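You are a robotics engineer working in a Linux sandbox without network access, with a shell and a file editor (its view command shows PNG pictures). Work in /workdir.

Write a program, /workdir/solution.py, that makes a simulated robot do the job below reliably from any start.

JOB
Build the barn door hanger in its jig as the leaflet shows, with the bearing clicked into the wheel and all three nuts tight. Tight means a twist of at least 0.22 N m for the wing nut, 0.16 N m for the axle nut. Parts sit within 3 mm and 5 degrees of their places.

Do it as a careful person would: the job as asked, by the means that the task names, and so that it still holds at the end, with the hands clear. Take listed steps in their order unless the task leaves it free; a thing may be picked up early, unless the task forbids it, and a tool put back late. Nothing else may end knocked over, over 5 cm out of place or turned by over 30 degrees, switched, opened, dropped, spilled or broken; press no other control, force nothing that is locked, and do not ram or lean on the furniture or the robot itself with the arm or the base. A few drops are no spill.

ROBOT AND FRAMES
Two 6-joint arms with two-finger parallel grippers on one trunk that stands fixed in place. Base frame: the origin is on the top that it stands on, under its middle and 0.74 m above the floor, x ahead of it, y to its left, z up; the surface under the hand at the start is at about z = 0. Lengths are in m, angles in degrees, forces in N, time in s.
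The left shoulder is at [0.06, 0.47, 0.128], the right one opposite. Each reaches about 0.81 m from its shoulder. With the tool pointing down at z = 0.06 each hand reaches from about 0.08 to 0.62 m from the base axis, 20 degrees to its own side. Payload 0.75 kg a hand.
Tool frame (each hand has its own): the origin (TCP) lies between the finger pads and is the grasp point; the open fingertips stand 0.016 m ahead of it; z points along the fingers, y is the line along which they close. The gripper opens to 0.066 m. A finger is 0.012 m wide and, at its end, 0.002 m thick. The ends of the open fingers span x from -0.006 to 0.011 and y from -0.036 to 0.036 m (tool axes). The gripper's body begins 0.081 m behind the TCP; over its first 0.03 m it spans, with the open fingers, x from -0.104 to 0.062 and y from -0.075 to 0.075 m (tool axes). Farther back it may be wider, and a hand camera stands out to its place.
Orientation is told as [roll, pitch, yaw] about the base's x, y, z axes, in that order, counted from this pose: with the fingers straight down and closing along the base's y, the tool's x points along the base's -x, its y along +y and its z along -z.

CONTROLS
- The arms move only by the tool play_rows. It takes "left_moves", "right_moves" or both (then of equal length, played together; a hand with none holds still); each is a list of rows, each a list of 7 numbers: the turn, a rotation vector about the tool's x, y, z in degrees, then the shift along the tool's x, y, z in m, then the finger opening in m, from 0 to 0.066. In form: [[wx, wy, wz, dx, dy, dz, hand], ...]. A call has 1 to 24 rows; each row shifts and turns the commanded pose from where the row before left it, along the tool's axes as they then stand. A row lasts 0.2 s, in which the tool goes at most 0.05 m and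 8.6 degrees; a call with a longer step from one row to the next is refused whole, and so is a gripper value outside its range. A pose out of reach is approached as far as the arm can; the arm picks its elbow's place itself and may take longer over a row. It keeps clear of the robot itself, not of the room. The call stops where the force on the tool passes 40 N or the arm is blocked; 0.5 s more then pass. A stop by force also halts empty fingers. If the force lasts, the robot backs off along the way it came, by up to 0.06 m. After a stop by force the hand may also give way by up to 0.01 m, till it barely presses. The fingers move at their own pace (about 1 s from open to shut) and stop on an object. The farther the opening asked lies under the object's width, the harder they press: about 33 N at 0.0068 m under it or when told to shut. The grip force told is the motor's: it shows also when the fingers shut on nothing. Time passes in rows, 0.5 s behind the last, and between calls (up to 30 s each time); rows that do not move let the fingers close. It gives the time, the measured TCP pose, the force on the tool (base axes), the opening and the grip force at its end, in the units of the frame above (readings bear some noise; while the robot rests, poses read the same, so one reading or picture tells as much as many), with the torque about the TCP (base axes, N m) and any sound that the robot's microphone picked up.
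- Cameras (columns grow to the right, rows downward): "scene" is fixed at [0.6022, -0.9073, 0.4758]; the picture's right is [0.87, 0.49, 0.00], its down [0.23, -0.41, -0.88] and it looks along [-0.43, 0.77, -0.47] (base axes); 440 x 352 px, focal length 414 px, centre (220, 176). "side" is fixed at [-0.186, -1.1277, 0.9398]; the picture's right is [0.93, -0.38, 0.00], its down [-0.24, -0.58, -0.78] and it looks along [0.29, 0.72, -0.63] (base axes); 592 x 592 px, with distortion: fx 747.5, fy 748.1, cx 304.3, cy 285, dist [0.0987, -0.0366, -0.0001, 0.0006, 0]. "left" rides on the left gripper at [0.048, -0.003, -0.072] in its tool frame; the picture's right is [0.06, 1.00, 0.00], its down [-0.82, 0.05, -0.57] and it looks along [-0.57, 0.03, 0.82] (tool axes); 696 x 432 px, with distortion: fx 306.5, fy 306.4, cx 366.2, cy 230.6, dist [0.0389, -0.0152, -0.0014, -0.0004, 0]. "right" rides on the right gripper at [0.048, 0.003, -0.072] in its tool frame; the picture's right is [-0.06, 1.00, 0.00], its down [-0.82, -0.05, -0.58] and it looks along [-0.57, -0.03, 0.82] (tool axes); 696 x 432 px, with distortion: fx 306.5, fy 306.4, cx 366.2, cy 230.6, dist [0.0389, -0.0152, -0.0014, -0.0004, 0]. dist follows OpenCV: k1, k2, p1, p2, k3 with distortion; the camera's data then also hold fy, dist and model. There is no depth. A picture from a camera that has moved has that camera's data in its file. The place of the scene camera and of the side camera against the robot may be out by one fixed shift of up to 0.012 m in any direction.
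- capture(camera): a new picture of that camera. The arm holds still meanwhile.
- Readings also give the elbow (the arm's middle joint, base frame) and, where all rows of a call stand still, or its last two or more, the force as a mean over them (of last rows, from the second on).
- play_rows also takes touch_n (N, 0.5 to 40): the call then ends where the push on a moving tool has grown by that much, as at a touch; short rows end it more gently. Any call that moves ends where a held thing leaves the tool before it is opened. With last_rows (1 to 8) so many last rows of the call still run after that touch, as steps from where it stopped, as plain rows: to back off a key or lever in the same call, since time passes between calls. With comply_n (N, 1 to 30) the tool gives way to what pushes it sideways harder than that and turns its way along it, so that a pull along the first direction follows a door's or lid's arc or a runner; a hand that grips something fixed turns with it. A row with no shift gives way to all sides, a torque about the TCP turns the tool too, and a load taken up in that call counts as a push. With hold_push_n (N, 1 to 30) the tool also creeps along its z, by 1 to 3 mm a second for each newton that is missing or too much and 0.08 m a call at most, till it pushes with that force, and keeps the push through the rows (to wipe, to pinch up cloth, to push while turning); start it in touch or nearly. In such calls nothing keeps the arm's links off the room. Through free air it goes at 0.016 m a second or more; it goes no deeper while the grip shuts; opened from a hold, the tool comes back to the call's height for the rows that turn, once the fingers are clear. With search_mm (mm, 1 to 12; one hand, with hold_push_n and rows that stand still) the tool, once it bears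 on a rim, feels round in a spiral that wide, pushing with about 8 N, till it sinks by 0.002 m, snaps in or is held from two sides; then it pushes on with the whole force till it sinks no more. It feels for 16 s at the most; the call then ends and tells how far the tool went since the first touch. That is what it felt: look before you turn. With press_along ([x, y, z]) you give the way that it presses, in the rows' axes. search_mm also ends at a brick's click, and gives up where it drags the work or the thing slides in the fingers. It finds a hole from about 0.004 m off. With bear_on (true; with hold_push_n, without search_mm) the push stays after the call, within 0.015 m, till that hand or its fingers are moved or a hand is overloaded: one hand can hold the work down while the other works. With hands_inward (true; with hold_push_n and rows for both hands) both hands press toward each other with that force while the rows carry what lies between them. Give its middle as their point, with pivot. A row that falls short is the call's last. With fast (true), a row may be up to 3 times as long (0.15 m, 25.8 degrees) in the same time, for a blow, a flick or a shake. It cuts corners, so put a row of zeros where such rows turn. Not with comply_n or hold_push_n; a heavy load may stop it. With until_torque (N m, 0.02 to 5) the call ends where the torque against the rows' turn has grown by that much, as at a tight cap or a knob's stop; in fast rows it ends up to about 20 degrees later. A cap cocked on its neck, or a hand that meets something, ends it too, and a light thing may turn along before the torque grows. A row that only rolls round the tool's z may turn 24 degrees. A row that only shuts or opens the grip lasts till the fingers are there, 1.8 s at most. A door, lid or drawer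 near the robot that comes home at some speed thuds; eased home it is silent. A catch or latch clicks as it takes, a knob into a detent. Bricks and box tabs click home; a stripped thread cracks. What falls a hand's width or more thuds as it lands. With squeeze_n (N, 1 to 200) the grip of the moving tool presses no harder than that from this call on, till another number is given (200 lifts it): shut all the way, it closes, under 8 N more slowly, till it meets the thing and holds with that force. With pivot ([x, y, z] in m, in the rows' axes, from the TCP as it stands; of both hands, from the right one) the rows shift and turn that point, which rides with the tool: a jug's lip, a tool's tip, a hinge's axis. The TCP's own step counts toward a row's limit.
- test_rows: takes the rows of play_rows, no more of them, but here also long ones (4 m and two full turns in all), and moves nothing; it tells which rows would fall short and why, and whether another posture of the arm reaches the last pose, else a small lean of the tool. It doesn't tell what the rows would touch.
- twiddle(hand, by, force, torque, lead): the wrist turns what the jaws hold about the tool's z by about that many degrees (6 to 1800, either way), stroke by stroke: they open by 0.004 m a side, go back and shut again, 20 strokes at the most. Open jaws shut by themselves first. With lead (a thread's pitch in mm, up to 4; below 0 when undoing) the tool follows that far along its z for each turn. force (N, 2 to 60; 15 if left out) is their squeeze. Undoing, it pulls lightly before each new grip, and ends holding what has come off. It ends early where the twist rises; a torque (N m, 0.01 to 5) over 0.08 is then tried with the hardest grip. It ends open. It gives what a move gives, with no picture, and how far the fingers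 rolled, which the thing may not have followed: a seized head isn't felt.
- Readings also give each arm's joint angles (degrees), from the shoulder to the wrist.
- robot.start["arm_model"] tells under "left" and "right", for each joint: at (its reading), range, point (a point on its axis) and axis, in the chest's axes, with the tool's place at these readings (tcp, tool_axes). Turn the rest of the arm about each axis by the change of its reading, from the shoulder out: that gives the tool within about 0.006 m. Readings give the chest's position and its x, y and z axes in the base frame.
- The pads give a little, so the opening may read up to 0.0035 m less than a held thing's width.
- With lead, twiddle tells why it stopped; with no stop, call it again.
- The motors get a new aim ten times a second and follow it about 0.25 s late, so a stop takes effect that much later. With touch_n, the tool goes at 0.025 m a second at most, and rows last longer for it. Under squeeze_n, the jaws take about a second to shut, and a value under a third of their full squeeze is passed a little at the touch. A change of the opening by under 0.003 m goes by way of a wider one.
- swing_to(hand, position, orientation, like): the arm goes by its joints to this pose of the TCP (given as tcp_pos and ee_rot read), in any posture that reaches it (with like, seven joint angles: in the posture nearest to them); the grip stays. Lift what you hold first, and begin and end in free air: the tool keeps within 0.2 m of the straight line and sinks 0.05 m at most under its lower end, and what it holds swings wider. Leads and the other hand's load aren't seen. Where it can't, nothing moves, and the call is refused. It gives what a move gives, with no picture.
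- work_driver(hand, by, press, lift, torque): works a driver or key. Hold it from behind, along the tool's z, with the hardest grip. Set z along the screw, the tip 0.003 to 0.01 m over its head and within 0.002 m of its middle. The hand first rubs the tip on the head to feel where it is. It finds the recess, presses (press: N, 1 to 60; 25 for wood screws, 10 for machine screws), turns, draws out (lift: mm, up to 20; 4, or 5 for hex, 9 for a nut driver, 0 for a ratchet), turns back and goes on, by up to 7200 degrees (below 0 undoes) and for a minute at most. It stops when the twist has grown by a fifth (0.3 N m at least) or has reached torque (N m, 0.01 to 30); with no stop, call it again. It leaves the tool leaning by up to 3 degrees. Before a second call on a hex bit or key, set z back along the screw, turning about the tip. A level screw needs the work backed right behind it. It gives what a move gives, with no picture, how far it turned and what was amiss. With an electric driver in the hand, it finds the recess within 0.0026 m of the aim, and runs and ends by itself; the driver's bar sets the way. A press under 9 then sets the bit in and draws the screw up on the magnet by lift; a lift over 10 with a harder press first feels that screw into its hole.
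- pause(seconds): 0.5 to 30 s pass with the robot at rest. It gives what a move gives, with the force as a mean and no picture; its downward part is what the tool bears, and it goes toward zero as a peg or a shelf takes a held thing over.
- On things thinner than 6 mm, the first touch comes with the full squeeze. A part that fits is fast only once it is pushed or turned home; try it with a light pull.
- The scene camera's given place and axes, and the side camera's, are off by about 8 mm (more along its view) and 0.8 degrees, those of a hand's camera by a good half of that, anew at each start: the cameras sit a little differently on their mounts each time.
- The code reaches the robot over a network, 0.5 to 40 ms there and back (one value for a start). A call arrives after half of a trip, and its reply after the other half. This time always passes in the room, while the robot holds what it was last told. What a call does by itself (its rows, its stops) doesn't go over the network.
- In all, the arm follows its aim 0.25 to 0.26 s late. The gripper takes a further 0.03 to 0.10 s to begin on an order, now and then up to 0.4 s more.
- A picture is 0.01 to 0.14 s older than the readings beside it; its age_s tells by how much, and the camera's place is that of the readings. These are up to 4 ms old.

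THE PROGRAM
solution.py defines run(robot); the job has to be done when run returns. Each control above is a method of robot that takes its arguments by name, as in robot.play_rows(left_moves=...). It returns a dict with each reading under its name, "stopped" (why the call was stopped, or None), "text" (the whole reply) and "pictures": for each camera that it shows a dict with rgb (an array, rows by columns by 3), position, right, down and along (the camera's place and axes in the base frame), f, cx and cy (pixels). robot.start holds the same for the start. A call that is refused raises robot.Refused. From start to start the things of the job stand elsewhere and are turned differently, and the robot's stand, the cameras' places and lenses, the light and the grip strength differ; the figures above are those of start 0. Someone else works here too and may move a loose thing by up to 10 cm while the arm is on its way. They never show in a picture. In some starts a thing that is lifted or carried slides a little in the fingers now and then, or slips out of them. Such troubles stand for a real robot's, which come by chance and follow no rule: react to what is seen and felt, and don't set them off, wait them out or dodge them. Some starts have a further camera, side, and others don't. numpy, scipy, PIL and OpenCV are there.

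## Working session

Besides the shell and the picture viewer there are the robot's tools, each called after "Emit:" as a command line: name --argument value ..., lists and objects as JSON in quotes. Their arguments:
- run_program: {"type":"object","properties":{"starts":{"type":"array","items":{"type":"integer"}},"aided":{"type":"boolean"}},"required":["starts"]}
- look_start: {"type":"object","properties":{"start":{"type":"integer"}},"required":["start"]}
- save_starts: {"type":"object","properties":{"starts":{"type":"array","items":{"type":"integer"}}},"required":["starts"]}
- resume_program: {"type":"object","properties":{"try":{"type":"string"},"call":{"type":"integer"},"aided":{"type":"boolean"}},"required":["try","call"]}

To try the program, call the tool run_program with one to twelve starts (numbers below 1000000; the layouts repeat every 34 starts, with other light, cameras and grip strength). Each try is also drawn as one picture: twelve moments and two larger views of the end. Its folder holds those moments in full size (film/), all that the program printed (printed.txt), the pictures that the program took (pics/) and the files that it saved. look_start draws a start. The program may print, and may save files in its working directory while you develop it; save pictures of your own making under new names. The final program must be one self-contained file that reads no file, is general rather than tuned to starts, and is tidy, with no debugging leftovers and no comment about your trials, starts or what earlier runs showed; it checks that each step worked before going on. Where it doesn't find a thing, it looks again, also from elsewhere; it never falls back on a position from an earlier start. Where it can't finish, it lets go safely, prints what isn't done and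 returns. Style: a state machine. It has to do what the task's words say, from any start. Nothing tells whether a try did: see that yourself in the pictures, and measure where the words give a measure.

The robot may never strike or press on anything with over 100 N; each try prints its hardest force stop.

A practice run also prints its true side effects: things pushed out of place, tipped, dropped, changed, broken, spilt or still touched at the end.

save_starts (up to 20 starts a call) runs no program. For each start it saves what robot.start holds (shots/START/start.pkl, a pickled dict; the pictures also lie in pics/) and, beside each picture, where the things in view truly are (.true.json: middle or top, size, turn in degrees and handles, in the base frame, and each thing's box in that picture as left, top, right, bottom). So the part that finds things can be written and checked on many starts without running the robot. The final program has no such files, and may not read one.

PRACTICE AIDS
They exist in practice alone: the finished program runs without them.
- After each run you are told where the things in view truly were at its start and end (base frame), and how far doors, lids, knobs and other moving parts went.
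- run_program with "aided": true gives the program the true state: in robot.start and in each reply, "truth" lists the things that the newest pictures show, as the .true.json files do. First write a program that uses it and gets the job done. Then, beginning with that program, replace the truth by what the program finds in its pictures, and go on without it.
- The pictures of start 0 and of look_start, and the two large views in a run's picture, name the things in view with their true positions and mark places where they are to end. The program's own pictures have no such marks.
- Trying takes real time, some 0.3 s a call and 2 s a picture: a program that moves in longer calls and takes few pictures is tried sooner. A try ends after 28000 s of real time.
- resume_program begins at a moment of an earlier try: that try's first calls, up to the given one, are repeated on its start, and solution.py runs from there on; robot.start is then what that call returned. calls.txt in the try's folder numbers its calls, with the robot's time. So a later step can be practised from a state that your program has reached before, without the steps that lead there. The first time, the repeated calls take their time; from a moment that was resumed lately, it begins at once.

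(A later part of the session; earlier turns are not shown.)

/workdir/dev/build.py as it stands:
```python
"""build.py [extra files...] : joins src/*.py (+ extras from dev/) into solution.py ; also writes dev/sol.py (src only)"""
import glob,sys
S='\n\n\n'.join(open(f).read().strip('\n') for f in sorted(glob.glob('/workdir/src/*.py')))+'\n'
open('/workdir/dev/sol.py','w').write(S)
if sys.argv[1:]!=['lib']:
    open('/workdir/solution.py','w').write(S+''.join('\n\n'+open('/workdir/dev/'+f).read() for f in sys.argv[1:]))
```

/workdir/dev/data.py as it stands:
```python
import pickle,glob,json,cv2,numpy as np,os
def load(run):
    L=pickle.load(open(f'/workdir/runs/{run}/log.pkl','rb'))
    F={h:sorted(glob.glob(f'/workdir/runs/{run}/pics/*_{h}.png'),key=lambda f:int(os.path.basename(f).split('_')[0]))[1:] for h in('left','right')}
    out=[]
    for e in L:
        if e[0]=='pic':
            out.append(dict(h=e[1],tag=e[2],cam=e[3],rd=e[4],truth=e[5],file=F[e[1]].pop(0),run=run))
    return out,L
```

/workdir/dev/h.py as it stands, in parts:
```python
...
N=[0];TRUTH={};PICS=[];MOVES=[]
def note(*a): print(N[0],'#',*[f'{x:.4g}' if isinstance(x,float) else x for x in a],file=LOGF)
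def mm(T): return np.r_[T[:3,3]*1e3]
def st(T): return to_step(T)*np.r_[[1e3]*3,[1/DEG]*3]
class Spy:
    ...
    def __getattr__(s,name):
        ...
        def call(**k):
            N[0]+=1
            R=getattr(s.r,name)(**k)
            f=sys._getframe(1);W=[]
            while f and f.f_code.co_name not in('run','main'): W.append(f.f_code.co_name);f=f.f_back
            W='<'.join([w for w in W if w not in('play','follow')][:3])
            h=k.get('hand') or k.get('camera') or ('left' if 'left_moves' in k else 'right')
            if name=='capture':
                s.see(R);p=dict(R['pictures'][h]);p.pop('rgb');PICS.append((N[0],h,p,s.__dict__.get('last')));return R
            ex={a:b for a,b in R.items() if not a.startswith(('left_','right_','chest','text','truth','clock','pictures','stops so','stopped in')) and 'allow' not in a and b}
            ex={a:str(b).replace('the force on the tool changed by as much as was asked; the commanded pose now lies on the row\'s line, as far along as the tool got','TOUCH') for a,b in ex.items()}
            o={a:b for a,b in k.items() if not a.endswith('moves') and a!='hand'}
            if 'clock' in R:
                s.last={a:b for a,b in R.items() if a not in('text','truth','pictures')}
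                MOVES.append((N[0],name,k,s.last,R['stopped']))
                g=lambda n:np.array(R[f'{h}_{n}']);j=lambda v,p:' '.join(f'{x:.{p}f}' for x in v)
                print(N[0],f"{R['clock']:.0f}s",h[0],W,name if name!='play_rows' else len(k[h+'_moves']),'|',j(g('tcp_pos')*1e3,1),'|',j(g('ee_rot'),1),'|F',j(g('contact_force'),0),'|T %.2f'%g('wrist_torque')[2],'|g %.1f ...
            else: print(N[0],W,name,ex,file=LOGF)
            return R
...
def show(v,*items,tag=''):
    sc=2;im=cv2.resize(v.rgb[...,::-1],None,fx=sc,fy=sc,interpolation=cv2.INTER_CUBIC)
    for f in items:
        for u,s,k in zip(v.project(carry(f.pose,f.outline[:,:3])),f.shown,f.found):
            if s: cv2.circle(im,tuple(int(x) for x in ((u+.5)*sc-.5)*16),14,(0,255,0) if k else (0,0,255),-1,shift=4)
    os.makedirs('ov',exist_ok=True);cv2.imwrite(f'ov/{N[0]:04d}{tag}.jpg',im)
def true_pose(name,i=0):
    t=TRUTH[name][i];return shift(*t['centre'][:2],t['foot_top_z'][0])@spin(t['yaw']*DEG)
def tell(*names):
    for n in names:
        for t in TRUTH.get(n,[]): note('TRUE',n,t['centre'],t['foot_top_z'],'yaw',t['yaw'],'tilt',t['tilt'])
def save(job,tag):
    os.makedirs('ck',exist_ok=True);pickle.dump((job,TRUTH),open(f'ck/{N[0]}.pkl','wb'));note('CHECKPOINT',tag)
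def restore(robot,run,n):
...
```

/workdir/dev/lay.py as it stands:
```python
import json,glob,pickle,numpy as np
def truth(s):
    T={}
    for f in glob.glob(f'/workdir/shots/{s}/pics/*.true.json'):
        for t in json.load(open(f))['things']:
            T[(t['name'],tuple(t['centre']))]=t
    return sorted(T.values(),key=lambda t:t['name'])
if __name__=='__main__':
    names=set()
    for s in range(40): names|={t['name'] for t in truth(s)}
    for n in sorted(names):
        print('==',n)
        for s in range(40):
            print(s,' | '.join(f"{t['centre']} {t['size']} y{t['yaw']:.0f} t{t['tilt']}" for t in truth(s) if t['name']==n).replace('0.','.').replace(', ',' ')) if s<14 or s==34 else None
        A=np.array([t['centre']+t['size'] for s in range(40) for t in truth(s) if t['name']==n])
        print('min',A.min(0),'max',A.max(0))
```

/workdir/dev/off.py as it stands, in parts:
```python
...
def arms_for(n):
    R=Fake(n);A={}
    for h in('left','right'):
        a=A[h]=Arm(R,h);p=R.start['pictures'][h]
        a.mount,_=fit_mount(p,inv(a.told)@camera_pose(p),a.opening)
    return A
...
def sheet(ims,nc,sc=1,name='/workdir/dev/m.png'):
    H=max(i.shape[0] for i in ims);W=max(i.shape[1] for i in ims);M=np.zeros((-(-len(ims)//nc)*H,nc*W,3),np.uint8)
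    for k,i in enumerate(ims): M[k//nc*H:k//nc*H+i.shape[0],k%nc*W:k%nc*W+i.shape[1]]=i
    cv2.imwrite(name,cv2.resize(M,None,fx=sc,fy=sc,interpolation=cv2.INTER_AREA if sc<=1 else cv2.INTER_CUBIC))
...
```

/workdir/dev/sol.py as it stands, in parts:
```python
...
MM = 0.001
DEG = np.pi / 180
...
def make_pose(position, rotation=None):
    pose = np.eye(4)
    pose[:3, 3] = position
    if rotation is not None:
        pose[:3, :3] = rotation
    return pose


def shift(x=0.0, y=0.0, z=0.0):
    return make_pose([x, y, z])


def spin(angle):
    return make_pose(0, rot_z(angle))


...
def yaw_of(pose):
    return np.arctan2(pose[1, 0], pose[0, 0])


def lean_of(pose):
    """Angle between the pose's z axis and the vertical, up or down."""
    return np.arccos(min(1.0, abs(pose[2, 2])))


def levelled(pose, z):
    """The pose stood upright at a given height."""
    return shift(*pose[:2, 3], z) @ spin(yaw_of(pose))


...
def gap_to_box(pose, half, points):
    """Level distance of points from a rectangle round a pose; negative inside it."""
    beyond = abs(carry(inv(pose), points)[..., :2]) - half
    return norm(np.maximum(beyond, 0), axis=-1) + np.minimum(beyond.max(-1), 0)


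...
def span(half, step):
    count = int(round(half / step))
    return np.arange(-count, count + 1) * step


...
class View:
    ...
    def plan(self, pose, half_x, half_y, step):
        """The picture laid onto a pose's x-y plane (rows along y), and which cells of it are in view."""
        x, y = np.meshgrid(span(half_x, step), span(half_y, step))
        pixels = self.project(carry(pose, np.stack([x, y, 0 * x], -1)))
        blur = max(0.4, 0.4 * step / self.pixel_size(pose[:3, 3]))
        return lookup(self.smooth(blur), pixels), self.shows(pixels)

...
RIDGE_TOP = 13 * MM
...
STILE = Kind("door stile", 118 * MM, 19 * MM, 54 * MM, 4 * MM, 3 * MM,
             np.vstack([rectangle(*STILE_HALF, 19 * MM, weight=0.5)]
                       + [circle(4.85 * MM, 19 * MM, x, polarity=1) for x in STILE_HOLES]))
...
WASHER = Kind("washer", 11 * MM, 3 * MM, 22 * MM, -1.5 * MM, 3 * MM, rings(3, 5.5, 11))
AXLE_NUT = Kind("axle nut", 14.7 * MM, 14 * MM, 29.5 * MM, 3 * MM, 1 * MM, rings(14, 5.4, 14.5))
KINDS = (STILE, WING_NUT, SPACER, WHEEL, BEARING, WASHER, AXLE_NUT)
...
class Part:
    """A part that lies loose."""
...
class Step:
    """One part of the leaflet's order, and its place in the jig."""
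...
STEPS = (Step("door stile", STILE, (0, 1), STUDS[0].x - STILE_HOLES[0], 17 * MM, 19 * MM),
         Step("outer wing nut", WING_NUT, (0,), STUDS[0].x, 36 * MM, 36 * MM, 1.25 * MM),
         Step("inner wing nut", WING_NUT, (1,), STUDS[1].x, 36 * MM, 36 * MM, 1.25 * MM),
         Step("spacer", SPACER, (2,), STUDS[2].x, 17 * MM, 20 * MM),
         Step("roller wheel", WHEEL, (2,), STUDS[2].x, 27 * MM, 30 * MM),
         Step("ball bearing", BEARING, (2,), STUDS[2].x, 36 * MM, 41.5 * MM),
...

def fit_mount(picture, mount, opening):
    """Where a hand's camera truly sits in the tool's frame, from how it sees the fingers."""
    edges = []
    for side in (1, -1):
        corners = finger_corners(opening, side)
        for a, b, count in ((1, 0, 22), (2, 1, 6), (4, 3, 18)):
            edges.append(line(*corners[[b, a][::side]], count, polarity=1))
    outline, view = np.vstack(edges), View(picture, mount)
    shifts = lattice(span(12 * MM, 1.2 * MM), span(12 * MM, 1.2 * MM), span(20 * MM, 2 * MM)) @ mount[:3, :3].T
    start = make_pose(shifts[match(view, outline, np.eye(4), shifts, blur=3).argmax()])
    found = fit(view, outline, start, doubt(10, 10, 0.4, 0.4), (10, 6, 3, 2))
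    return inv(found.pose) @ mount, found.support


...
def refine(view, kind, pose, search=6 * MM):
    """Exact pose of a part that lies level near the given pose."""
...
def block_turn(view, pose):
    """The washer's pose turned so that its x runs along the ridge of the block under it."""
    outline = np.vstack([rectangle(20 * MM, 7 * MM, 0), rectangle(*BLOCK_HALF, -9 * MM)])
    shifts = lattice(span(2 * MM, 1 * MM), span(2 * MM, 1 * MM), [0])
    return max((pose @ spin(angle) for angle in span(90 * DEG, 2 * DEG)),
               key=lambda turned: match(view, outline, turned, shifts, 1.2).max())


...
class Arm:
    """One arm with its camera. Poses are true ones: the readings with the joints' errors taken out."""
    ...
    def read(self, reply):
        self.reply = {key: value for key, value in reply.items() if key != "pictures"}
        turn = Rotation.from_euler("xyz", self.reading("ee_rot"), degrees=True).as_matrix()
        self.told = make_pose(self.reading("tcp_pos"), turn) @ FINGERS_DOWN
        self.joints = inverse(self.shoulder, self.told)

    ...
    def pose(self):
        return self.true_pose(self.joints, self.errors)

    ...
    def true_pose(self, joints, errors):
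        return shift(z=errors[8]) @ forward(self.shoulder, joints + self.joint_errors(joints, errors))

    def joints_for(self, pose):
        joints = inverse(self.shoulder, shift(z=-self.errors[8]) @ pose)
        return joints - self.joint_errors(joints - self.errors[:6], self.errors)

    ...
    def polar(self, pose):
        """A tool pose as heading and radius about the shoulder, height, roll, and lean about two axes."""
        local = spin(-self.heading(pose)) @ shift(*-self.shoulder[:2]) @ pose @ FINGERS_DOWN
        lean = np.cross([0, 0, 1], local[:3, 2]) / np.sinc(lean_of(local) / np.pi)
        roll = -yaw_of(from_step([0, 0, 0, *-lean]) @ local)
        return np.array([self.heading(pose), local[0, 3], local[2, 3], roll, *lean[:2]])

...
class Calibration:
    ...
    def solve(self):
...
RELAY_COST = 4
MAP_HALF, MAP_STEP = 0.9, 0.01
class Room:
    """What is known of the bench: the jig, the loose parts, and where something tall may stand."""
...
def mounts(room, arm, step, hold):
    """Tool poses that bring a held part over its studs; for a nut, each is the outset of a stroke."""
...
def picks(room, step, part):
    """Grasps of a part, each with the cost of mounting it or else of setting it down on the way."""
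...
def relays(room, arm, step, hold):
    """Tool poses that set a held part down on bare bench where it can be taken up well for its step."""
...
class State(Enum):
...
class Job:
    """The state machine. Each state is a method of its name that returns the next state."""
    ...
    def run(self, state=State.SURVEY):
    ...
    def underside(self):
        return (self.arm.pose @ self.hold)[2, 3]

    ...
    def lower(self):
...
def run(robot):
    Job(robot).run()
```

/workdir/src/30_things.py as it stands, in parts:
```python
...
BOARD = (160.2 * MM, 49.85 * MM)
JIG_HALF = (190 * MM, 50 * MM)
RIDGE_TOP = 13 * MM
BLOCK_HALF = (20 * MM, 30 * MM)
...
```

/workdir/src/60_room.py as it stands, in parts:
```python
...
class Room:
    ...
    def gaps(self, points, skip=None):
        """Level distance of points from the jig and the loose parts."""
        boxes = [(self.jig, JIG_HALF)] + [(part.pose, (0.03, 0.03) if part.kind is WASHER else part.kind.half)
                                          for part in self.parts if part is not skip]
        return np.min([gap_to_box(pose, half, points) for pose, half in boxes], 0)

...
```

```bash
        """A picture of a point by whichever of the arms sees it best; None if none does."""
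        option = self.first_allowed(ranked(option for arm in arms
                                           for option in viewpoints(self.room, arm, target, distance, yaw(arm))))
        if option is None:
            return None
        option.arm.grip = OPEN
        self.travel(option.arm, option.pose)
        return self.arm.look()

    # Getting to know the bench

    def survey(self):
        def station(arm, heading):
            return arm.from_polar(heading * arm.inward, 0.29, 0.32, -90 * DEG * arm.inward, -15 * DEG * arm.inward)

        headings = (np.arange(9) * 18 - 10 + 6 * (self.visits[State.SURVEY] % 3 - 1)) * DEG
        for arm in self.arms:
            arm.grip = 0.0
            arm.follow([station(arm, arm.heading(arm.pose) * arm.inward), station(arm, headings[0])], 0.045)
        self.views = []
        for arm in self.arms:
            views = []
            for heading in headings[::-1]:
                arm.follow([station(arm, heading)], 0.045)
                views.append(arm.look())
            arm.bench = bench_colour(views)
            self.views += views
        return State.TAKE_STOCK if self.calibration else State.CALIBRATE

    def calibrate(self):
        view, self.room.jig = find_jig(self.views)
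        self.room.chart(self.views)
        calibration = Calibration(self.arms, self.room.jig)
        for arm in sorted(self.arms, key=lambda one: one is not view.arm):
            for distance, share, turn in ((0.26, 0, 90), (0.26, 0.5, -90), (0.18, 1, 0), (0.17, 1, 90)):
                jig = calibration.jig
                end = min((STUDS[0].x, STUDS[2].x), key=lambda x: arm.stretch(jig @ shift(x) @ FINGERS_DOWN))
                along = arm.heading(jig) + wrap(yaw_of(jig) - arm.heading(jig), np.pi)
                view = self.look_at(carry(jig, [share * end, 0, STRAP_TOP]), distance,
                                    lambda one: along + turn * DEG * one.inward, [arm])
                if view is not None:
                    self.sight_jig(calibration, view)
        if len(calibration.sightings) < 3:
            return State.SURVEY
        for view in self.views:
            view.arm.correct(view)
            if view.shows(view.project(carry(calibration.jig, JIG_EDGES[:, :3]))).mean() > 0.5:
                self.sight_jig(calibration, view)
        self.calibration = calibration
        return State.TAKE_STOCK

    def sight_jig(self, calibration, view):
        found = fit_jig(view, align_jig(view, calibration.jig, 70 * MM, 8 * DEG)[1])
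        if not calibration.sightings:
            found = fit_jig(view, right_way_round(view, found.pose))
        if found.support > 0.4:
            calibration.add(view, found)
            calibration.solve()
            self.room.jig = calibration.jig

    def take_stock(self):
        for view in self.views:
            view.arm.correct(view)
        self.room.chart(self.views)
        self.room.parts = find_parts(self.views, self.room, [step.kind for step in STEPS[len(self.done):]])
        return State.CHOOSE

    # Fetching a part

    def choose(self):
        if len(self.done) == len(STEPS):
            return State.FINISH
        choices = [(self.first_allowed(picks(self.room, self.step, part),
                                       lambda option: [option.pose @ shift(z=-HOVER), option.pose]), part)
                   for part in self.room.parts if part.kind is self.step.kind]
        choices = [(option, part) for option, part in choices if option]
        if not choices:
            self.park(self.arm)
            return State.SURVEY
        self.plan, self.part = min(choices, key=lambda choice: choice[0].cost)
        return State.APPROACH

    def approach(self):
        arm, part = self.plan.arm, self.part
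        arm.grip = OPEN
        self.travel(arm, self.plan.pose @ shift(z=-HOVER))
        pose = find_close(arm.look(), part)
        if pose is None:
            self.room.parts.remove(part)
            self.lost_at = part.pose[:3, 3]
            return State.SEARCH
        grasp = pose @ inv(part.pose) @ self.plan.pose
        part.pose = pose
        if apart(grasp, self.plan.pose) > 12 * MM or abs(yaw_of(inv(grasp) @ self.plan.pose)) > 12 * DEG:
            return State.CHOOSE
        self.plan.pose = grasp
        return State.GRASP

    def search(self):
        wanted = [step.kind for step in STEPS[len(self.done):]]
        for turn in (0, 90 * DEG, -90 * DEG):
            view = self.look_at(self.lost_at * [1, 1, 0], 0.34, lambda arm: arm.heading(make_pose(self.lost_at)) + turn,
                                self.arms)
            found = find_parts([view], self.room, wanted) if view else []
            new = [part for part in found if part.kind is self.step.kind
                   and all(apart(part.pose, known.pose) > 15 * MM for known in self.room.parts)]
            if new:
                self.room.parts += new
                break
        return State.CHOOSE

    def grasp(self):
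        arm, part, kind = self.arm, self.part, self.part.kind
        arm.grip = approach_opening(kind)
        arm.move(shift(z=kind.height - kind.tip + 10 * MM) @ self.plan.pose)
        if not arm.sink(self.plan.pose[:3, 3]):
            arm.ease()
            if arm.pose[2, 3] > self.plan.pose[2, 3] + 4 * MM:
                raise Trouble(f"the fingers met something on their way down to the {kind.name}")
        self.room.parts.remove(part)
        self.lost_at = part.pose[:3, 3]
        self.close_on(part.pose)
        arm.move(arm.pose @ shift(z=-HOVER), 0.02)
        self.measure_hold()
        return State.AIM

    def close_on(self, pose):
        arm, kind = self.arm, self.step.kind
        arm.set_grip(0)
        if not arm.holds(kind):
            raise Trouble(f"the fingers closed to {arm.opening / MM:.0f} mm, not on the {kind.name}")
        self.hold = inv(arm.pose) @ pose
        self.hold[1, 3] = 0

    def measure_hold(self):
        """Finds how the part lies between the fingers; returns the picture with the part masked."""
        arm, kind = self.arm, self.step.kind
        view = arm.look()
        if not arm.holds(kind):
            raise Trouble(f"the {kind.name} has slipped")
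        found = refine_held(view, kind, arm.pose @ self.hold)
        if found.support > 0.3:
            self.hold = inv(arm.pose) @ found.pose
        view.hide_solid(carry(arm.pose @ self.hold, kind.solid()))
        return view

    def relay(self):
        arm, kind = self.arm, self.step.kind
        plan = self.first_allowed(relays(self.room, arm, self.step, self.hold),
                                  lambda option: [shift(z=25 * MM) @ option.pose, option.pose])
        if plan is None:
            raise Hopeless("there is no place to set it down")
        self.travel(arm, shift(z=25 * MM) @ plan.pose)
        if not arm.sink(plan.pose[:3, 3] - [0, 0, 3 * MM], load=3):
            arm.ease()
        self.room.parts.append(Part(kind, levelled(arm.pose @ self.hold, 0)))
        self.hold = None
        arm.set_grip(approach_opening(kind))
        arm.rise(HOVER)
        return State.CHOOSE

    # Mounting it

    def aim(self):
        arm, step = self.arm, self.step

        def poses_of(option):
            rolled = [option.pose @ spin(roll) for roll in np.linspace(0, option.stroke, 1 + int(option.stroke * 1.5))]
            return [beside(option.pose, step, self.hold)] + rolled

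        self.plan = self.first_allowed(mounts(self.room, arm, step, self.hold), poses_of)
        if self.plan is None or (self.plan.cost > RELAY_COST and not self.visits[State.RELAY]):
            return State.RELAY
        self.travel(arm, beside(self.plan.pose, step, self.hold))
        jig = sight_studs(self.measure_hold(), self.room.jig, step, self.done)
        if jig is None:
            raise Trouble("the stud does not show")
        self.place = levelled(jig @ shift(step.x, 0, step.top), step.top)
        turn = 0 if step.kind is STILE else yaw_of(inv(self.place) @ self.plan.pose @ self.hold)
        self.plan.pose = self.place @ spin(turn) @ inv(self.hold)
        arm.move(shift(z=17 * MM) @ self.plan.pose)
        arm.move(shift(z=11 * MM) @ self.plan.pose)
        return State.INSERT

    def underside(self):
        return (self.arm.pose @ self.hold)[2, 3]

    def insert(self):
        arm, step, over = self.arm, self.step, self.plan.pose[:3, 3]
        arm.sink(over + [0, 0, 3 * MM])
        arm.sink(over - [0, 0, 5 * MM], stride=1.3 * MM)
        if self.underside() > step.top - 3.5 * MM:
            down = arm.pose[:3, :3].T @ [0, 0, -1]
            arm.play([arm.shift_row()] * 2, hold_push_n=8, search_mm=5, press_along=down.tolist())
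            arm.slack = np.zeros(6)
        if self.underside() > step.top - 3.5 * MM:
            arm.rise(20 * MM)
            return State.RELAY if self.visits[State.INSERT] % 3 == 0 else State.AIM
        self.on_stud = True
        return self.lower()

    def lower(self):
        arm, step = self.arm, self.step
        goal = arm.pose[:3, 3] + [0, 0, step.let_go - self.underside()]
        if step.lead:
            if arm.push < 8:
                arm.sink(goal, stride=1.3 * MM, steer=0.3 * MM)
            return State.SCREW
        if not arm.sink(goal, stride=6 * MM, load=8, steer=0.4 * MM):
            arm.ease()
        return State.RELEASE

    def roll(self, angle, each=22.5 * DEG, **options):
        """Turns the held nut down its thread; tells whether its twist has stopped that."""
        arm, count = self.arm, int(np.ceil(angle / each - 0.01))
        row = [0, 0, angle / count / DEG, 0, 0, self.step.lead * angle / count / (2 * np.pi), arm.grip]
        stopped = arm.play([row] * count, **options)
        if stopped and "torque" not in stopped and "blocked" not in stopped:
            raise Trouble(stopped)
        return bool(stopped)

    def roll_back(self, angle, underside):
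        """Lets go of the nut, rolls the wrist back and takes hold again at the nut's height."""
        arm, kind = self.arm, self.step.kind
        goal = np.r_[arm.pose[:2, 3], underside + kind.tip + 1 * MM + FINGERTIP]
        arm.grip = 2 * kind.radius + 10 * MM
        count = int(np.ceil(angle / (22.5 * DEG) - 0.01))
        arm.play_through([arm.shift_row()] + [[0, 0, -angle / count / DEG, 0, 0, 0, arm.grip]] * count)
        recentre = arm.shift_row(np.clip(goal - arm.pose[:3, 3], -5 * MM, 5 * MM) * [0.7, 0.7, 1])
        arm.grip = 0.0
        arm.play_through([recentre] + [arm.shift_row()] * 2)
        if not arm.holds(kind):
            raise Trouble(f"the fingers closed to {arm.opening / MM:.0f} mm, not on the {kind.name}")

    def screw(self):
        arm, step = self.arm, self.step
        period = np.pi if step.kind is WING_NUT else 30 * DEG
        back = int(self.plan.stroke / period + 0.01) * period
        outset, first, turned = arm.joints[5], self.underside(), 0.0
        end = outset + self.plan.stroke - (20 * DEG if step.kind is WING_NUT else 0)
        while turned < 8 * 2 * np.pi:
            before = arm.joints[5]
            seated = self.roll(end - before, until_torque=0.15)
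            turned += arm.joints[5] - before
            if seated:
                return State.TIGHTEN
            if before == outset:
                arm.ease(3.5 * MM)
            self.roll_back(back, max(step.seat, first - step.lead * turned / (2 * np.pi)))
        return State.RELEASE

    def tighten(self):
        arm, step = self.arm, self.step
        twist, period = (0.5, np.pi) if step.kind is WING_NUT else (0.22, 30 * DEG)
        outset = arm.joints_for(self.plan.pose)[5]
        for _ in range(3):
            back = int((arm.joints[5] - outset) / period) * period
            if arm.joints[5] > outset + self.plan.stroke - 45 * DEG and back > 0:
                self.roll_back(min(back, np.pi), step.seat)
            room = outset + self.plan.stroke - arm.joints[5]
            self.tight = self.roll(min(room, 60 * DEG), 3 * DEG, until_torque=twist)
            if self.tight:
                break
        return State.RELEASE

    def release(self):
        arm, step = self.arm, self.step
        self.hold = None
        arm.set_grip(min(OPEN, step.kind.width + 14 * MM))
        arm.rise(step.top + FINGERTIP + 14 * MM - arm.pose[2, 3])
        self.on_stud = False
        return State.CHECK

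    def check(self):
        arm, step = self.arm, self.step
        self.plan = self.first_allowed(mounts(self.room, arm, step, self.upright_hold()))
        arm.grip = OPEN
        self.travel(arm, shift(z=12 * MM) @ arm.pose @ shift(20 * MM))
        view = arm.look()
        jig = sight_studs(view, self.room.jig, step, self.done + [step])
        jig = self.room.jig if jig is None else jig
        found = find_on_stud(view, jig, step)
        if found is None:
            self.lost_at = carry(jig, [step.x, 0, 0])
            return State.SEARCH
        height = (inv(jig) @ found.pose)[2, 3]
        self.part = Part(step.kind, levelled(found.pose, height))
        if height > step.seat + 4 * MM or (step.lead and not self.tight):
            return State.REGRIP
        if step.kind is BEARING and "snap" not in arm.heard:
            return State.CLICK
        print(f"{step.name}: done")
        self.done.append(step)
        self.visits.clear()
        self.tight = False
        return State.CHOOSE

    def upright_hold(self):
        """How the part would lie in the fingers if the hand, turned as it is, took it upright."""
        part = Part(self.step.kind, self.room.jig)
        turn = np.pi * round(wrap(yaw_of(self.arm.pose @ FINGERS_DOWN) - yaw_of(part.pose)) / np.pi)
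        return inv(grasp_pose(part, turn, 0)) @ part.pose

    def click(self):
        """Presses the bearing down with both fingertips, one on each side of the axle."""
        arm, step = self.arm, self.step
        tool = (make_pose(self.part.pose[:3, 3] * [1, 1, 0], self.plan.pose[:3, :3])
                @ shift(-3.5 * MM, 0, -step.seat - step.kind.height - FINGERTIP))
        arm.grip = 24 * MM
        self.travel(arm, shift(z=28 * MM) @ tool)
        self.on_stud = True
        arm.sink(tool[:3, 3] + [0, 0, 4 * MM])
        arm.sink(tool[:3, 3] - [0, 0, 5 * MM], stride=1.5 * MM, load=4 + 6 * self.visits[State.CLICK], steer=0.3 * MM)
        arm.rise(step.top + FINGERTIP + 14 * MM - arm.pose[2, 3])
        self.on_stud = False
        return State.CHECK

    def regrip(self):
        arm, step, part = self.arm, self.step, self.part
        turn = yaw_of(inv(part.pose) @ self.plan.pose @ FINGERS_DOWN)
        if step.kind in (STILE, WING_NUT):
            turn = np.pi * np.floor(turn / np.pi + 0.1)
        tool = grasp_pose(part, turn, 0)
        arm.grip = approach_opening(step.kind)
        self.travel(arm, shift(z=step.top + FINGERTIP + 10 * MM - tool[2, 3]) @ tool)
        self.on_stud = True
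        if not arm.sink(tool[:3, 3]):
            arm.ease()
        self.close_on(part.pose)
        return self.lower()

    # When things go wrong, and the end

    def recover(self):
        arm, kind = self.arm, self.step.kind
        arm.play([arm.shift_row()])
        if self.on_stud:
            return State.RELEASE
        if self.hold is not None and arm.holds(kind):
            arm.rise(20 * MM)
            return State.AIM
        lost = self.hold is not None or self.part not in self.room.parts
        self.hold, self.lost_at = None, arm.pose[:3, 3]
        arm.set_grip(max(arm.grip, min(OPEN, arm.opening + 12 * MM)))
        arm.rise(min(HOVER, 0.11 - arm.pose[2, 3]))
        if not self.calibration:
            return State.SURVEY
        return State.SEARCH if lost else State.CHOOSE

    def finish(self):
        try:
            if self.hold is not None and not self.on_stud:
                self.relay()
            elif self.on_stud:
                self.release()
            self.park(self.arm)
        except (Trouble, Hopeless, self.robot.Refused) as trouble:
            print(f"finish: {trouble}")
        missing = [step.name for step in STEPS[len(self.done):]]
        print("not done: " + ", ".join(missing) if missing else "the hanger is built")
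        return State.DONE


def run(robot):
    Job(robot).run()
E
sed -i 's/^from dataclasses import dataclass/from collections import Counter\nfrom dataclasses import dataclass/' src/00_head.py
python3 - <<'E'
s=open('/workdir/src/50_arm.py').read()
s=s.replace("        seen = view.arm.mount","        if not self.sightings:\n            self.jig = levelled(found.pose, 0)\n        seen = view.arm.mount")
open('/workdir/src/50_arm.py','w').write(s)
s=open('/workdir/dev/off.py').read()
s=s.replace("hide_fingers(v,a.pose,a.opening);return v","hide_fingers(v,a.pose,a.opening);v.arm=a;v.joints=a.joints;return v")
open('/workdir/dev/off.py','w').write(s)
E
cat > dev/t2.py <<'E'
from off import *
from lay import truth
for run in ('008_start33','008_start29','008_start19','007_start1'):
    n=int(run.split('start')[1]);A=arms_for(n);P,L=data.load(run)
    V=[view_of(A[p['h']],p) for p in P if p['tag']=='survey']
    for a in A.values(): a.bench=bench_colour([v for v in V if v.arm is a])
    t=time.time();print([round(align_jig(v, levelled(v.pose, 0), 0.4, 90 * DEG, 7 * MM)[0],3) for v in V],time.time()-t)
    v,J=find_jig(V);T=[t for t in truth(n) if t['name']=='hanger strap'][0];print(run,v.arm.side,J[:2,3],yaw_of(J)/DEG,T['centre'],T['yaw'])
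    for p in [p for p in P if p['tag']=='jig'][::3]:
        v=view_of(A[p['h']],p);sc,J1=align_jig(v,J,.07,8*DEG);f=fit_jig(v,J1);g=fit_jig(v,right_way_round(v,f.pose));print('  ',p['h'],round(v.pose[2,3],2),round(sc,2),round(f.support,2),round(g.support,2),round(yaw_of(g.pose)/DEG))
E
cd dev && python3 t2.py
```

```text
[np.float32(0.031), np.float32(0.044), np.float32(0.03), np.float32(0.107), np.float32(0.0), np.float32(0.001), np.float32(0.0), np.float32(0.0), np.float32(0.0), np.float32(0.0), np.float32(0.0), np.float32(0.0)] 1.512712001800537
008_start33 left [ 0.21 -0.02] -90.01200557743063 [0.245, -0.049, 0.039] -90.0
   left 0.29 0.12 0.77 0.79 -88
   left 0.28 0.1 0.86 0.86 -88
   left 0.29 0.18 0.87 0.86 -90
   left 0.28 0.16 0.43 0.44 89
   right 0.3 -0.02 0.36 0.36 -88
   right 0.23 0.0 0.48 0.46 -88
   right 0.3 0.01 0.31 0.31 -88
   right 0.3 0.03 0.44 0.48 -87
[np.float32(0.017), np.float32(0.02), np.float32(0.011), np.float32(0.108), np.float32(0.02), np.float32(0.0), np.float32(0.004), np.float32(0.035), np.float32(0.038), np.float32(0.113), np.float32(0.004), np.float32(0.011)] 1.529480218887329
008_start29 right [ 0.16 -0.  ] -43.48586598769808 [0.146, 0.003, 0.039] 135.0
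   left 0.29 0.14 0.67 0.79 134
   left 0.29 0.12 0.67 0.76 134
   left 0.2 0.14 0.65 0.78 134
   left 0.29 0.13 0.66 0.78 134
   right 0.24 0.11 0.62 0.71 137
   right 0.18 0.1 0.69 0.73 137
   right 0.29 0.13 0.61 0.72 136
   right 0.23 0.13 0.77 0.81 136
[np.float32(0.0), np.float32(0.015), np.float32(0.017), np.float32(0.033), np.float32(0.0), np.float32(0.002), np.float32(0.015), np.float32(0.053), np.float32(0.052), np.float32(0.112), np.float32(0.053), np.float32(0.002)] 1.3043677806854248
008_start19 right [ 0.13 -0.21] -43.64511107990035 [0.137, -0.215, 0.039] -45.0
   left 0.28 0.15 0.8 0.81 -43
   left 0.22 0.13 0.62 0.71 -44
   left 0.28 0.15 0.7 0.71 -45
   left 0.22 0.13 0.68 0.67 -44
   right 0.19 0.13 0.73 0.73 -44
   right 0.18 0.12 0.82 0.8 -45
   right 0.29 0.16 0.81 0.81 -44
   right 0.18 0.13 0.86 0.9 -45
[np.float32(0.017), np.float32(0.02), np.float32(0.017), np.float32(0.077), np.float32(0.002), np.float32(0.022), np.float32(0.014), np.float32(0.052), np.float32(0.026), np.float32(0.142), np.float32(0.002), np.float32(0.0)] 1.2154853343963623
007_start1 right [ 0.25 -0.03] -89.22208898499595 [0.245, -0.049, 0.039] -90.0
   left 0.3 0.14 0.78 0.77 -87
   left 0.29 0.15 0.82 0.83 -87
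   left 0.3 0.16 0.81 0.8 -87
   left 0.3 0.15 0.74 0.74 -87
   right 0.31 0.19 0.85 0.85 -89
   right 0.24 0.14 0.83 0.83 -89
   right 0.3 0.16 0.81 0.8 -90
   right 0.3 0.17 0.81 0.81 -90
```

```bash
cd /workdir/dev && cat > t3.py <<'E'
from off import *
R=[]
for d in sorted(glob.glob('/workdir/shots/*')):
    for h in('left','right'):
        im=cv2.imread(f'{d}/pics/000_{h}.png');R.append((np.median(im[20:330,280:450].reshape(-1,3),0)[::-1],d.split('/')[-1],h,im))
R.sort(key=lambda r:r[0].mean())
print([(int(r[0].mean()),r[1]+r[2][0]) for r in R[:6]+R[-22:]])
print(np.percentile([r[0].mean() for r in R],[5,25,50,75,90,95]))
sheet([r[3] for r in R[:2]+R[-10:]],4,.6)
E
python3 t3.py
```

```text
[(100, '29l'), (114, '6r'), (116, '20r'), (117, '17l'), (119, '47l'), (122, '51l'), (179, '44l'), (180, '11l'), (180, '41r'), (181, '23r'), (182, '17r'), (183, '31r'), (183, '42l'), (183, '56r'), (184, '48r'), (185, '13r'), (188, '67l'), (188, '11r'), (189, '18r'), (190, '38r'), (190, '18l'), (192, '53r'), (193, '26l'), (199, '46r'), (204, '31l'), (206, '48l'), (207, '15l'), (249, '33r')]
[126.77 146.58 158.5  171.21 185.3  192.4 ]
```

View /workdir/dev/m.png

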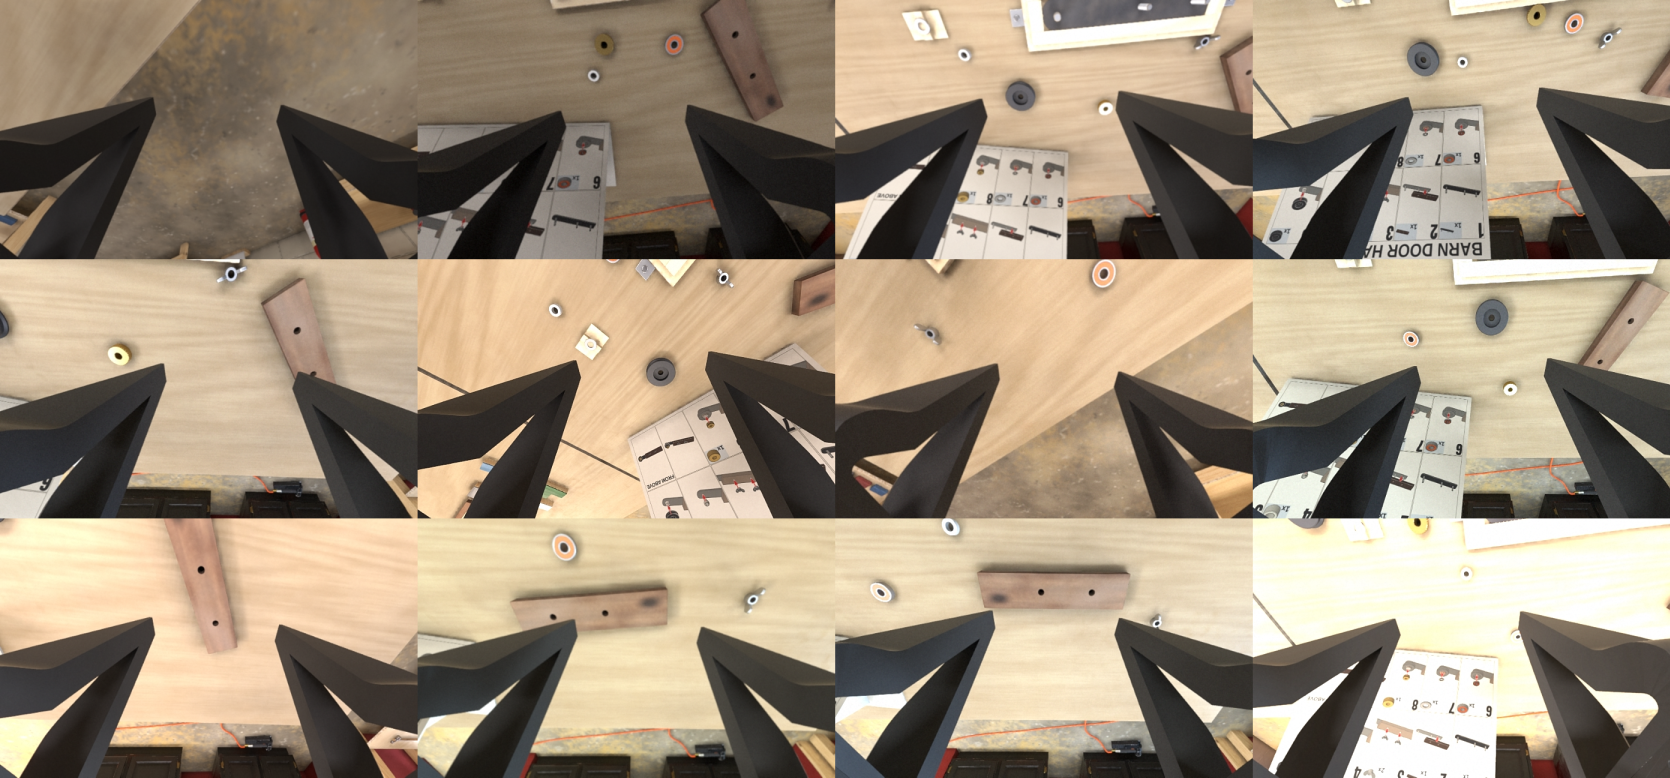

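```bash
cd /workdir && cat > dev/g.py <<'E'
# hooks round the real Job: logging, overlays, checkpoints, resume
LOOKS=[];JOB=[None];CUR=[None,[],0];STATE=['']
def flush():
    if CUR[0] is not None and CUR[1]:
        n=N[0];N[0]=CUR[2];show(CUR[0],*CUR[1][-3:]);N[0]=n
    CUR[0]=None;CUR[1]=[]
_look=Arm.look
def look(self):
    flush();v=_look(self);j=JOB[0];CUR[:]=[v,[],N[0]]
    LOOKS.append(dict(n=N[0],side=self.side,state=STATE[0],step=len(j.done),pose=v.pose,tool=self.pose,told=self.told,joints=v.joints,errors=self.errors,mount=self.mount,opening=self.opening,jig=j.room.jig,hold=j.hold,part=j.part and j.part.pose,truth=dict(TRUTH),bench=self.bench))
    return v
Arm.look=look
_fit=fit
def fit(view,outline,pose,*a,**k):
    f=_fit(view,outline,pose,*a,**k);w=sys._getframe(1).f_code.co_name
    if w=='fit_jig' and a[-1]!=(5,3,2,2) or w=='fit_mount': return f
    if view is CUR[0]:
        CUR[1].append(f)
    if view is CUR[0] or w=='fit_jig': note('fit',w,'sup %.2f n %d'%(f.support,f.shown.sum()),st(inv(pose)@f.pose))
    return f
def true_jig():
    J=true_pose('hanger strap');J[2,3]=0;return J
def hook(name):
    m=getattr(Job,name)
    def w(self,*a):
        if sys._getframe(1).f_code.co_name=='run':
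            STATE[0]=name;vs=self.views;self.views=vs if name in('calibrate',) else []
            for v in vs: v.blurred=(None,None)
            os.makedirs('ck',exist_ok=True);f=f'ck/{N[0]}.pkl'
            if not os.path.exists(f): pickle.dump((self,TRUTH,name),open(f,'wb'))
            self.views=vs
            note('STATE',name.upper(),self.step.name if len(self.done)<8 else '', 'cpu %.0f'%time.process_time())
        try: r=m(self,*a)
        except Exception as e: note('EXC',repr(e));raise
        if name in('choose','aim') and self.plan and len(self.done)<8: note('plan',self.plan.arm.side,'cost %.2f'%self.plan.cost,self.plan.arm.polar(self.plan.pose)/[DEG,MM,MM,DEG,DEG,DEG],'stroke %.0f'%(self.plan.stroke/DEG))
        if name=='calibrate' and self.calibration:
            note('cal',self.calibration.solve(),*[a.errors/np.r_[[DEG]*8,MM] for a in self.arms])
            if 'hanger strap' in TRUTH: note('gauge',st(inv(true_jig())@self.room.jig))
        if name=='take_stock' or name=='search': note('parts',*[f'{p.kind.name}{np.round(mm(p.pose))}{p.likeness:.2f}' for p in self.room.parts])
        if name in('grasp','aim') and self.hold is not None: note('hold',mm(self.hold),'under %.1f'%(self.underside()*1e3),'yaw %.1f'%(yaw_of(self.hold)/DEG))
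        if name=='insert': note('under %.1f'%(self.underside()*1e3),'off',mm(self.arm.pose@self.hold)-mm(self.place))
        if name=='check' and self.part: note('height %.1f'%mm(self.part.pose)[2])
        if name in('check','grasp') and self.part: tell(self.part.kind.name)
        return r
    setattr(Job,name,w)
for s_ in State:
    if s_ is not State.DONE: hook(s_.name.lower())
def step_no(i): return STEPS[i]
Step.__reduce__=lambda k:(step_no,(STEPS.index(k),))
def main(robot):
    try:
        if robot.start['clock']>0:
            r,n=open('/workdir/dev/resume.txt').read().split()[:2];job,T,name=pickle.load(open(f'/workdir/runs/{r}/ck/{n}.pkl','rb'));TRUTH.update(T);N[0]=int(n);job.robot=robot
            for a in job.arms: a.robot=robot
            JOB[0]=job;globals().get('experiment',lambda j,s:j.run(s))(job,State[name.upper()])
        else:
            JOB[0]=Job(robot);JOB[0].run()
    finally: flush();pickle.dump(LOOKS,open('looks.pkl','wb'))
E
cat > dev/aid.py <<'E'
def find_parts(views,room,kinds):
    for c in ('scene','side'):
        if c in JOB[0].robot.start['pictures']: JOB[0].robot.capture(camera=c)
    G=room.jig@inv(true_jig());out=[]
    for k in set(kinds):
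        for i in range(len(TRUTH.get(k.name,[]))):
            P=G@true_pose(k.name,i)
            if k is STILE and STILE_FLIP: P=P@spin(np.pi)
            if P[2,3]<.0155: out.append(Part(k,levelled(P,RIDGE_TOP if P[2,3]>.008 else 0)))
    for p in out:
        if p.kind is WASHER: p.pose=make_pose(p.pose[:3,3])@spin(yaw_of(room.jig)+np.pi/2)
    return out
STILE_FLIP=False
def find_close(view,part):
    f=refine(view,part.kind,part.pose,16*MM)
    if f.support<.33: return None
    P=levelled(f.pose,part.pose[2,3])
    if part.kind is WASHER and P[2,3]>0: Q=block_turn(view,P);note('block',st(inv(P)@Q));P=Q
    return P
def see(s,R):
    for t in R.get('truth') or []:
        L=TRUTH.setdefault(t['name'],[])
        if t['name']!='wing nut': TRUTH[t['name']]=[t]
    W=[t for t in R.get('truth') or [] if t['name']=='wing nut'];L=TRUTH.get('wing nut',[])
    if len(W)==1 and L:
        d=lambda t:norm(np.subtract(t['centre'],W[0]['centre']));o=max(L,key=d)
        if len(L)==2 or d(o)>.01: W=W+[o]
    if W: TRUTH['wing nut']=W
Spy.see=see
E
sed -i "s/while f and f.f_code.co_name not in('run','main'): W.append/while f and f.f_code.co_name not in('run','main','w'): W.append/; s/if w not in('play','follow')/if w not in('play','follow','play_through')/" dev/h.py
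sed -i "s/else: print(N\[0\],W,name,ex,file=LOGF)/else: print(N[0],W,name,R['text'][:200].replace('\\\\n',' '),file=LOGF)/" dev/h.py
python3 dev/build.py h.py g.py aid.py && python3 -c "
import solution" ; rm -f log.txt; grep -n "stile" runs/013_start0/solution.py | tail -5 | cut -c1-250
cat > dev/fake.py <<'E'
"""kinematic fake robot: checks the planner on all layouts (no pictures)"""
from off import *
import sol
from lay import truth
def room_for(n):
    A=list(arms_for(n).values());R=Room(A);T=truth(n if n!=13 else 47)
    P=lambda t:shift(*t['centre'][:2],t['foot_top_z'][0])@spin(t['yaw']*DEG)
    S=[t for t in T if t['name']=='hanger strap'] or [t for t in truth(29) if t['name']=='hanger strap']
    R.jig=levelled(P(S[0]),0);K={k.name:k for k in KINDS}
    R.parts=[Part(K[t['name']],P(t)) for t in T if t['name'] in K]
    for p in R.parts:
        if p.kind is WASHER: p.pose=make_pose(p.pose[:3,3])@spin(yaw_of(R.jig)+np.pi/2)
    x,y=np.meshgrid(span(MAP_HALF,MAP_STEP),span(MAP_HALF,MAP_STEP));C=np.stack([x,y,0*x],-1)
    L=[t for t in T if t['name']=='leaflet']
    R.open=R.bare=np.float32(gap_to_box(P(L[0]),np.array(L[0]['size'][:2])/2,C) if L else 1+0*x)
    return R
if __name__=='__main__':
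  for n in map(int,sys.argv[1:]) if sys.argv[1:] else range(34):
    R=room_for(n);out=[];t0=time.time()
    for step in STEPS:
        C=[(o,p) for p in R.parts if p.kind is step.kind for o in picks(R,step,p)[:1]]
        if not C: out.append('NONE');continue
        o,p=min(C,key=lambda c:c[0].cost);R.parts.remove(p);hold=inv(o.pose)@p.pose;M=mounts(R,o.arm,step,hold)
        s=f"{o.arm.side[0]}{o.cost:.1f}"+(f"/{lean_of(hold)/DEG:.0f}d" if lean_of(hold)>.01 else '')
        if not M or M[0].cost>RELAY_COST:
            o.arm.joints=o.arm.joints_for(o.pose);r=relays(R,o.arm,step,hold);s+=f">R{r[0].cost:.1f}{np.round((r[0].pose@hold)[:2,3],2)}" if r else '>NORELAY'
        elif step.kind is AXLE_NUT: s+=f" s{M[0].stroke/DEG:.0f}"
        out.append(s)
    print(n,' '.join(out),'%.0fs'%(time.time()-t0),flush=True)
E
cd dev && timeout 550 python3 fake.py
```

```text
3:Order of the leaflet: stile, two wing nuts, spacer, wheel, bearing, washer, axle nut.
334:STILE = Kind("door stile", 118 * MM, 19 * MM, 54 * MM, 4 * MM, 3 * MM,
0 l0.2 l0.2 l0.5 r0.0 r0.0 r0.0 r0.0 r0.3 s300 1s
1 l0.2 l0.3 l0.3 r0.0 r0.0 r1.8/20d r0.0 r0.2 s300 1s
2 l1.2/10d l0.2 r0.3 r0.0 r0.0 r0.0 r0.0 r0.2 s300 1s
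3 l0.2 l0.2 l0.5 r0.0 r0.0 r0.0 r0.0 r0.2 s300 1s
4 l0.2 l0.2 l0.4 r0.0 r0.0 r0.1 r0.0 r0.5 s300 1s
5 l0.1 l0.2 l0.2 r0.0 r0.2 r0.0 r0.0 r0.4 s300 1s
6 l0.2 l0.2 l0.5 r0.0 r0.0 r0.0 r0.0 r0.2 s300 1s
7 r1.1/10d r0.2 r0.3 r0.0 r0.1 r0.1 r0.1 r0.4 s300 1s
8 l0.9/10d l0.2 l4.1>R1.1[0.12 0.06] r0.0 r0.0 r0.0 r0.0 r0.2 s300 2s
9 l0.0 l0.2 l0.4 NONE r0.0 r0.1 r0.0 r0.3 s300 1s
10 l0.1 l0.2 l0.3 r0.2 r0.0 r0.0 r0.1 r0.2 s300 1s
11 r1.9/20d l0.2 l2.2 r0.0 r0.0 r0.0 r0.0 r0.2 s300 1s
12 l0.2 l0.2 l0.4 r0.0 r0.0 r0.0 r0.0 r0.2 s300 1s
13 r0.1 r0.2 l4.9/10d>R0.8[ 0.39 -0.03] l0.0 r0.2 l7.6 l0.0 l0.7 s180 2s
14 l0.9/10d l0.2 l0.4 r0.0 r0.1 r0.0 r0.0 r0.2 s300 1s
15 l0.2 l0.2 r1.0 r0.0 r0.0 r0.0 r0.0 r0.2 s300 1s
16 l0.2 l0.2 r0.2 r0.4 r0.0 r0.0 r0.0 r0.3 s300 1s
17 l4.1>R1.0[0.18 0.06] r0.3 l4.2>R0.8[0.12 0.06] r0.0 r0.0 r0.0 r0.1 r0.3 s300 3s
18 l0.2 l0.2 r6.1 r0.0 r0.0 r0.0 r0.0 r0.2 s300 1s
19 r0.3 r0.2 r8.5/30d>R0.6[-0.18 -0.09] r0.0 r0.0 r0.1 r0.1 r0.2 s300 4s
20 l0.3 l0.2 l0.5 r0.2 r0.0 r0.0 r0.0 r0.2 s300 1s
21 l0.2 l0.2 l0.5 r0.1 r0.0 r0.1 r0.0 r0.2 s300 1s
22 r0.3 r0.3 l4.1>R0.7[0.12 0.06] r0.1 r0.0 r0.0 r0.1 r0.3 s300 2s
23 l0.1 l0.2 l0.4 r0.2 r0.0 r0.0 r0.0 r0.2 s300 1s
24 l0.2 l0.2 r0.2 r0.2 r0.0 r0.0 r0.0 r0.2 s300 1s
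25 l0.1 l0.2 l0.5 r0.0 r1.5/10d r0.0 r0.0 r0.2 s300 1s
26 r0.2 r0.2 r0.2 l0.0 l0.0 l0.0 l0.0 l0.7 s180 1s
27 l0.1 l0.2 l0.4 r0.0 r0.0 r0.0 r0.0 r0.2 s300 1s
28 l0.0 l0.2 l0.2 r0.2 r0.0 r0.0 r0.1 r0.2 s300 1s
29 r0.2 r0.3 r0.7 l0.0 l0.0 l0.0 l0.0 l0.7 s180 1s
30 l0.2 l0.2 l0.2 r0.0 r0.0 r0.1 r0.0 r0.2 s300 1s
31 l0.1 l0.2 l8.0 r0.0 r0.0 r0.1 r0.0 r0.2 s300 1s
32 l2.0/20d l0.2 l0.2 r0.0 r0.0 r0.0 r0.0 r0.2 s300 1s
33 l0.1 l0.2 l0.2 r0.1 r0.0 r0.0 r0.0 r0.2 s300 1s
```

```bash
cd /workdir && grep -h "'door stile'" runs/01*/solution.py | sort | uniq | cut -c1-330; python3 - <<'E'
s=open('/workdir/src/60_room.py').read()
s=s.replace('''        boxes = [(self.jig, JIG_HALF)] + [(part.pose, (0.03, 0.03) if part.kind is WASHER else part.kind.half)
                                          for part in self.parts if part is not skip]
''','''        boxes = [(self.jig, BOARD), (self.jig, (JIG_HALF[0], 12 * MM))]
        boxes += [(part.pose, BLOCK_HALF if part.kind is WASHER else part.kind.half)
                  for part in self.parts if part is not skip]
''')
open('/workdir/src/60_room.py','w').write(s)
E
sed -i 's/JIG_HALF = (190/JIG_HALF = (185/' src/30_things.py; python3 dev/build.py h.py g.py aid.py; grep "TRUE door" runs/013*/log.txt | head
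```

```text
runs/013_start34/log.txt:35 # TRUE door stile [0.427, 0.069, 0.01] [0.0, 0.019] yaw 115 tilt 0
runs/013_start34/log.txt:60 # TRUE door stile [0.427, 0.069, 0.01] [0.0, 0.019] yaw 115 tilt 0
```

```bash
cd /workdir && grep -h "STILE" runs/013_start34/solution.py | tail -2 | cut -c1-400
```

```text
    return fit(view, kind.outline, pose, doubt(3, 0.3, 0.3, 5 if kind in (STILE, WING_NUT) else 0.01), (3, 2, 2))
        s.pick(a,STILE,s.where[STILE.name][0],rel=90*DEG,yaw=-165*DEG);save(s,'picked')
```

```bash
cd /workdir && tail -12 runs/015_start34/solution.py | cut -c1-420
```

```text
        s.pick(a,AXLE_NUT,s.where['axle nut'][0],yaw=0);save(s,'picked');s.aim(a,2);save(s,'aimed');s.enter(a);show(a.look());tell('axle nut');save(s,'entered')
    else:
        s=X(robot);a=s.L;s.park(s.R);s.calib(a,-.09);save(s,'cal')
        s.pick(a,STILE,s.where[STILE.name][0],rel=0,yaw=115*DEG);save(s,'picked')
        C=lambda J,z:J@shift(-.0843,0,z)@inv(s.hold)
        note(a.joints_for(C(s.cal.jig,.06))/DEG)
        s.go(a,C(s.cal.jig,.072)@shift(0,-.05));v,F,J=s.sight(a);show(v,*F);s.T=C(J,.054)
        a.move(C(J,.068));a.move(C(J,.062));ok=a.sink(s.T[:3,3]);note(ok,st(inv(s.T)@a.pose));v,F,J2=s.sight(a);show(v,*F);s.S=J@shift(-.0843,0,.051);save(s,'aimed')
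        if not s.enter(a): s.search(a)
        s.lower(a,.017);s.leave(a);s.foot[:2]=[.036]*2;save(s,'placed')
        s.pick(a,WING_NUT,s.where['wing nut'][0],rel=0);save(s,'picked')
        s.aim(a,0);save(s,'aimed');s.enter(a);v=a.look();show(v);tell('wing nut');save(s,'entered')
```

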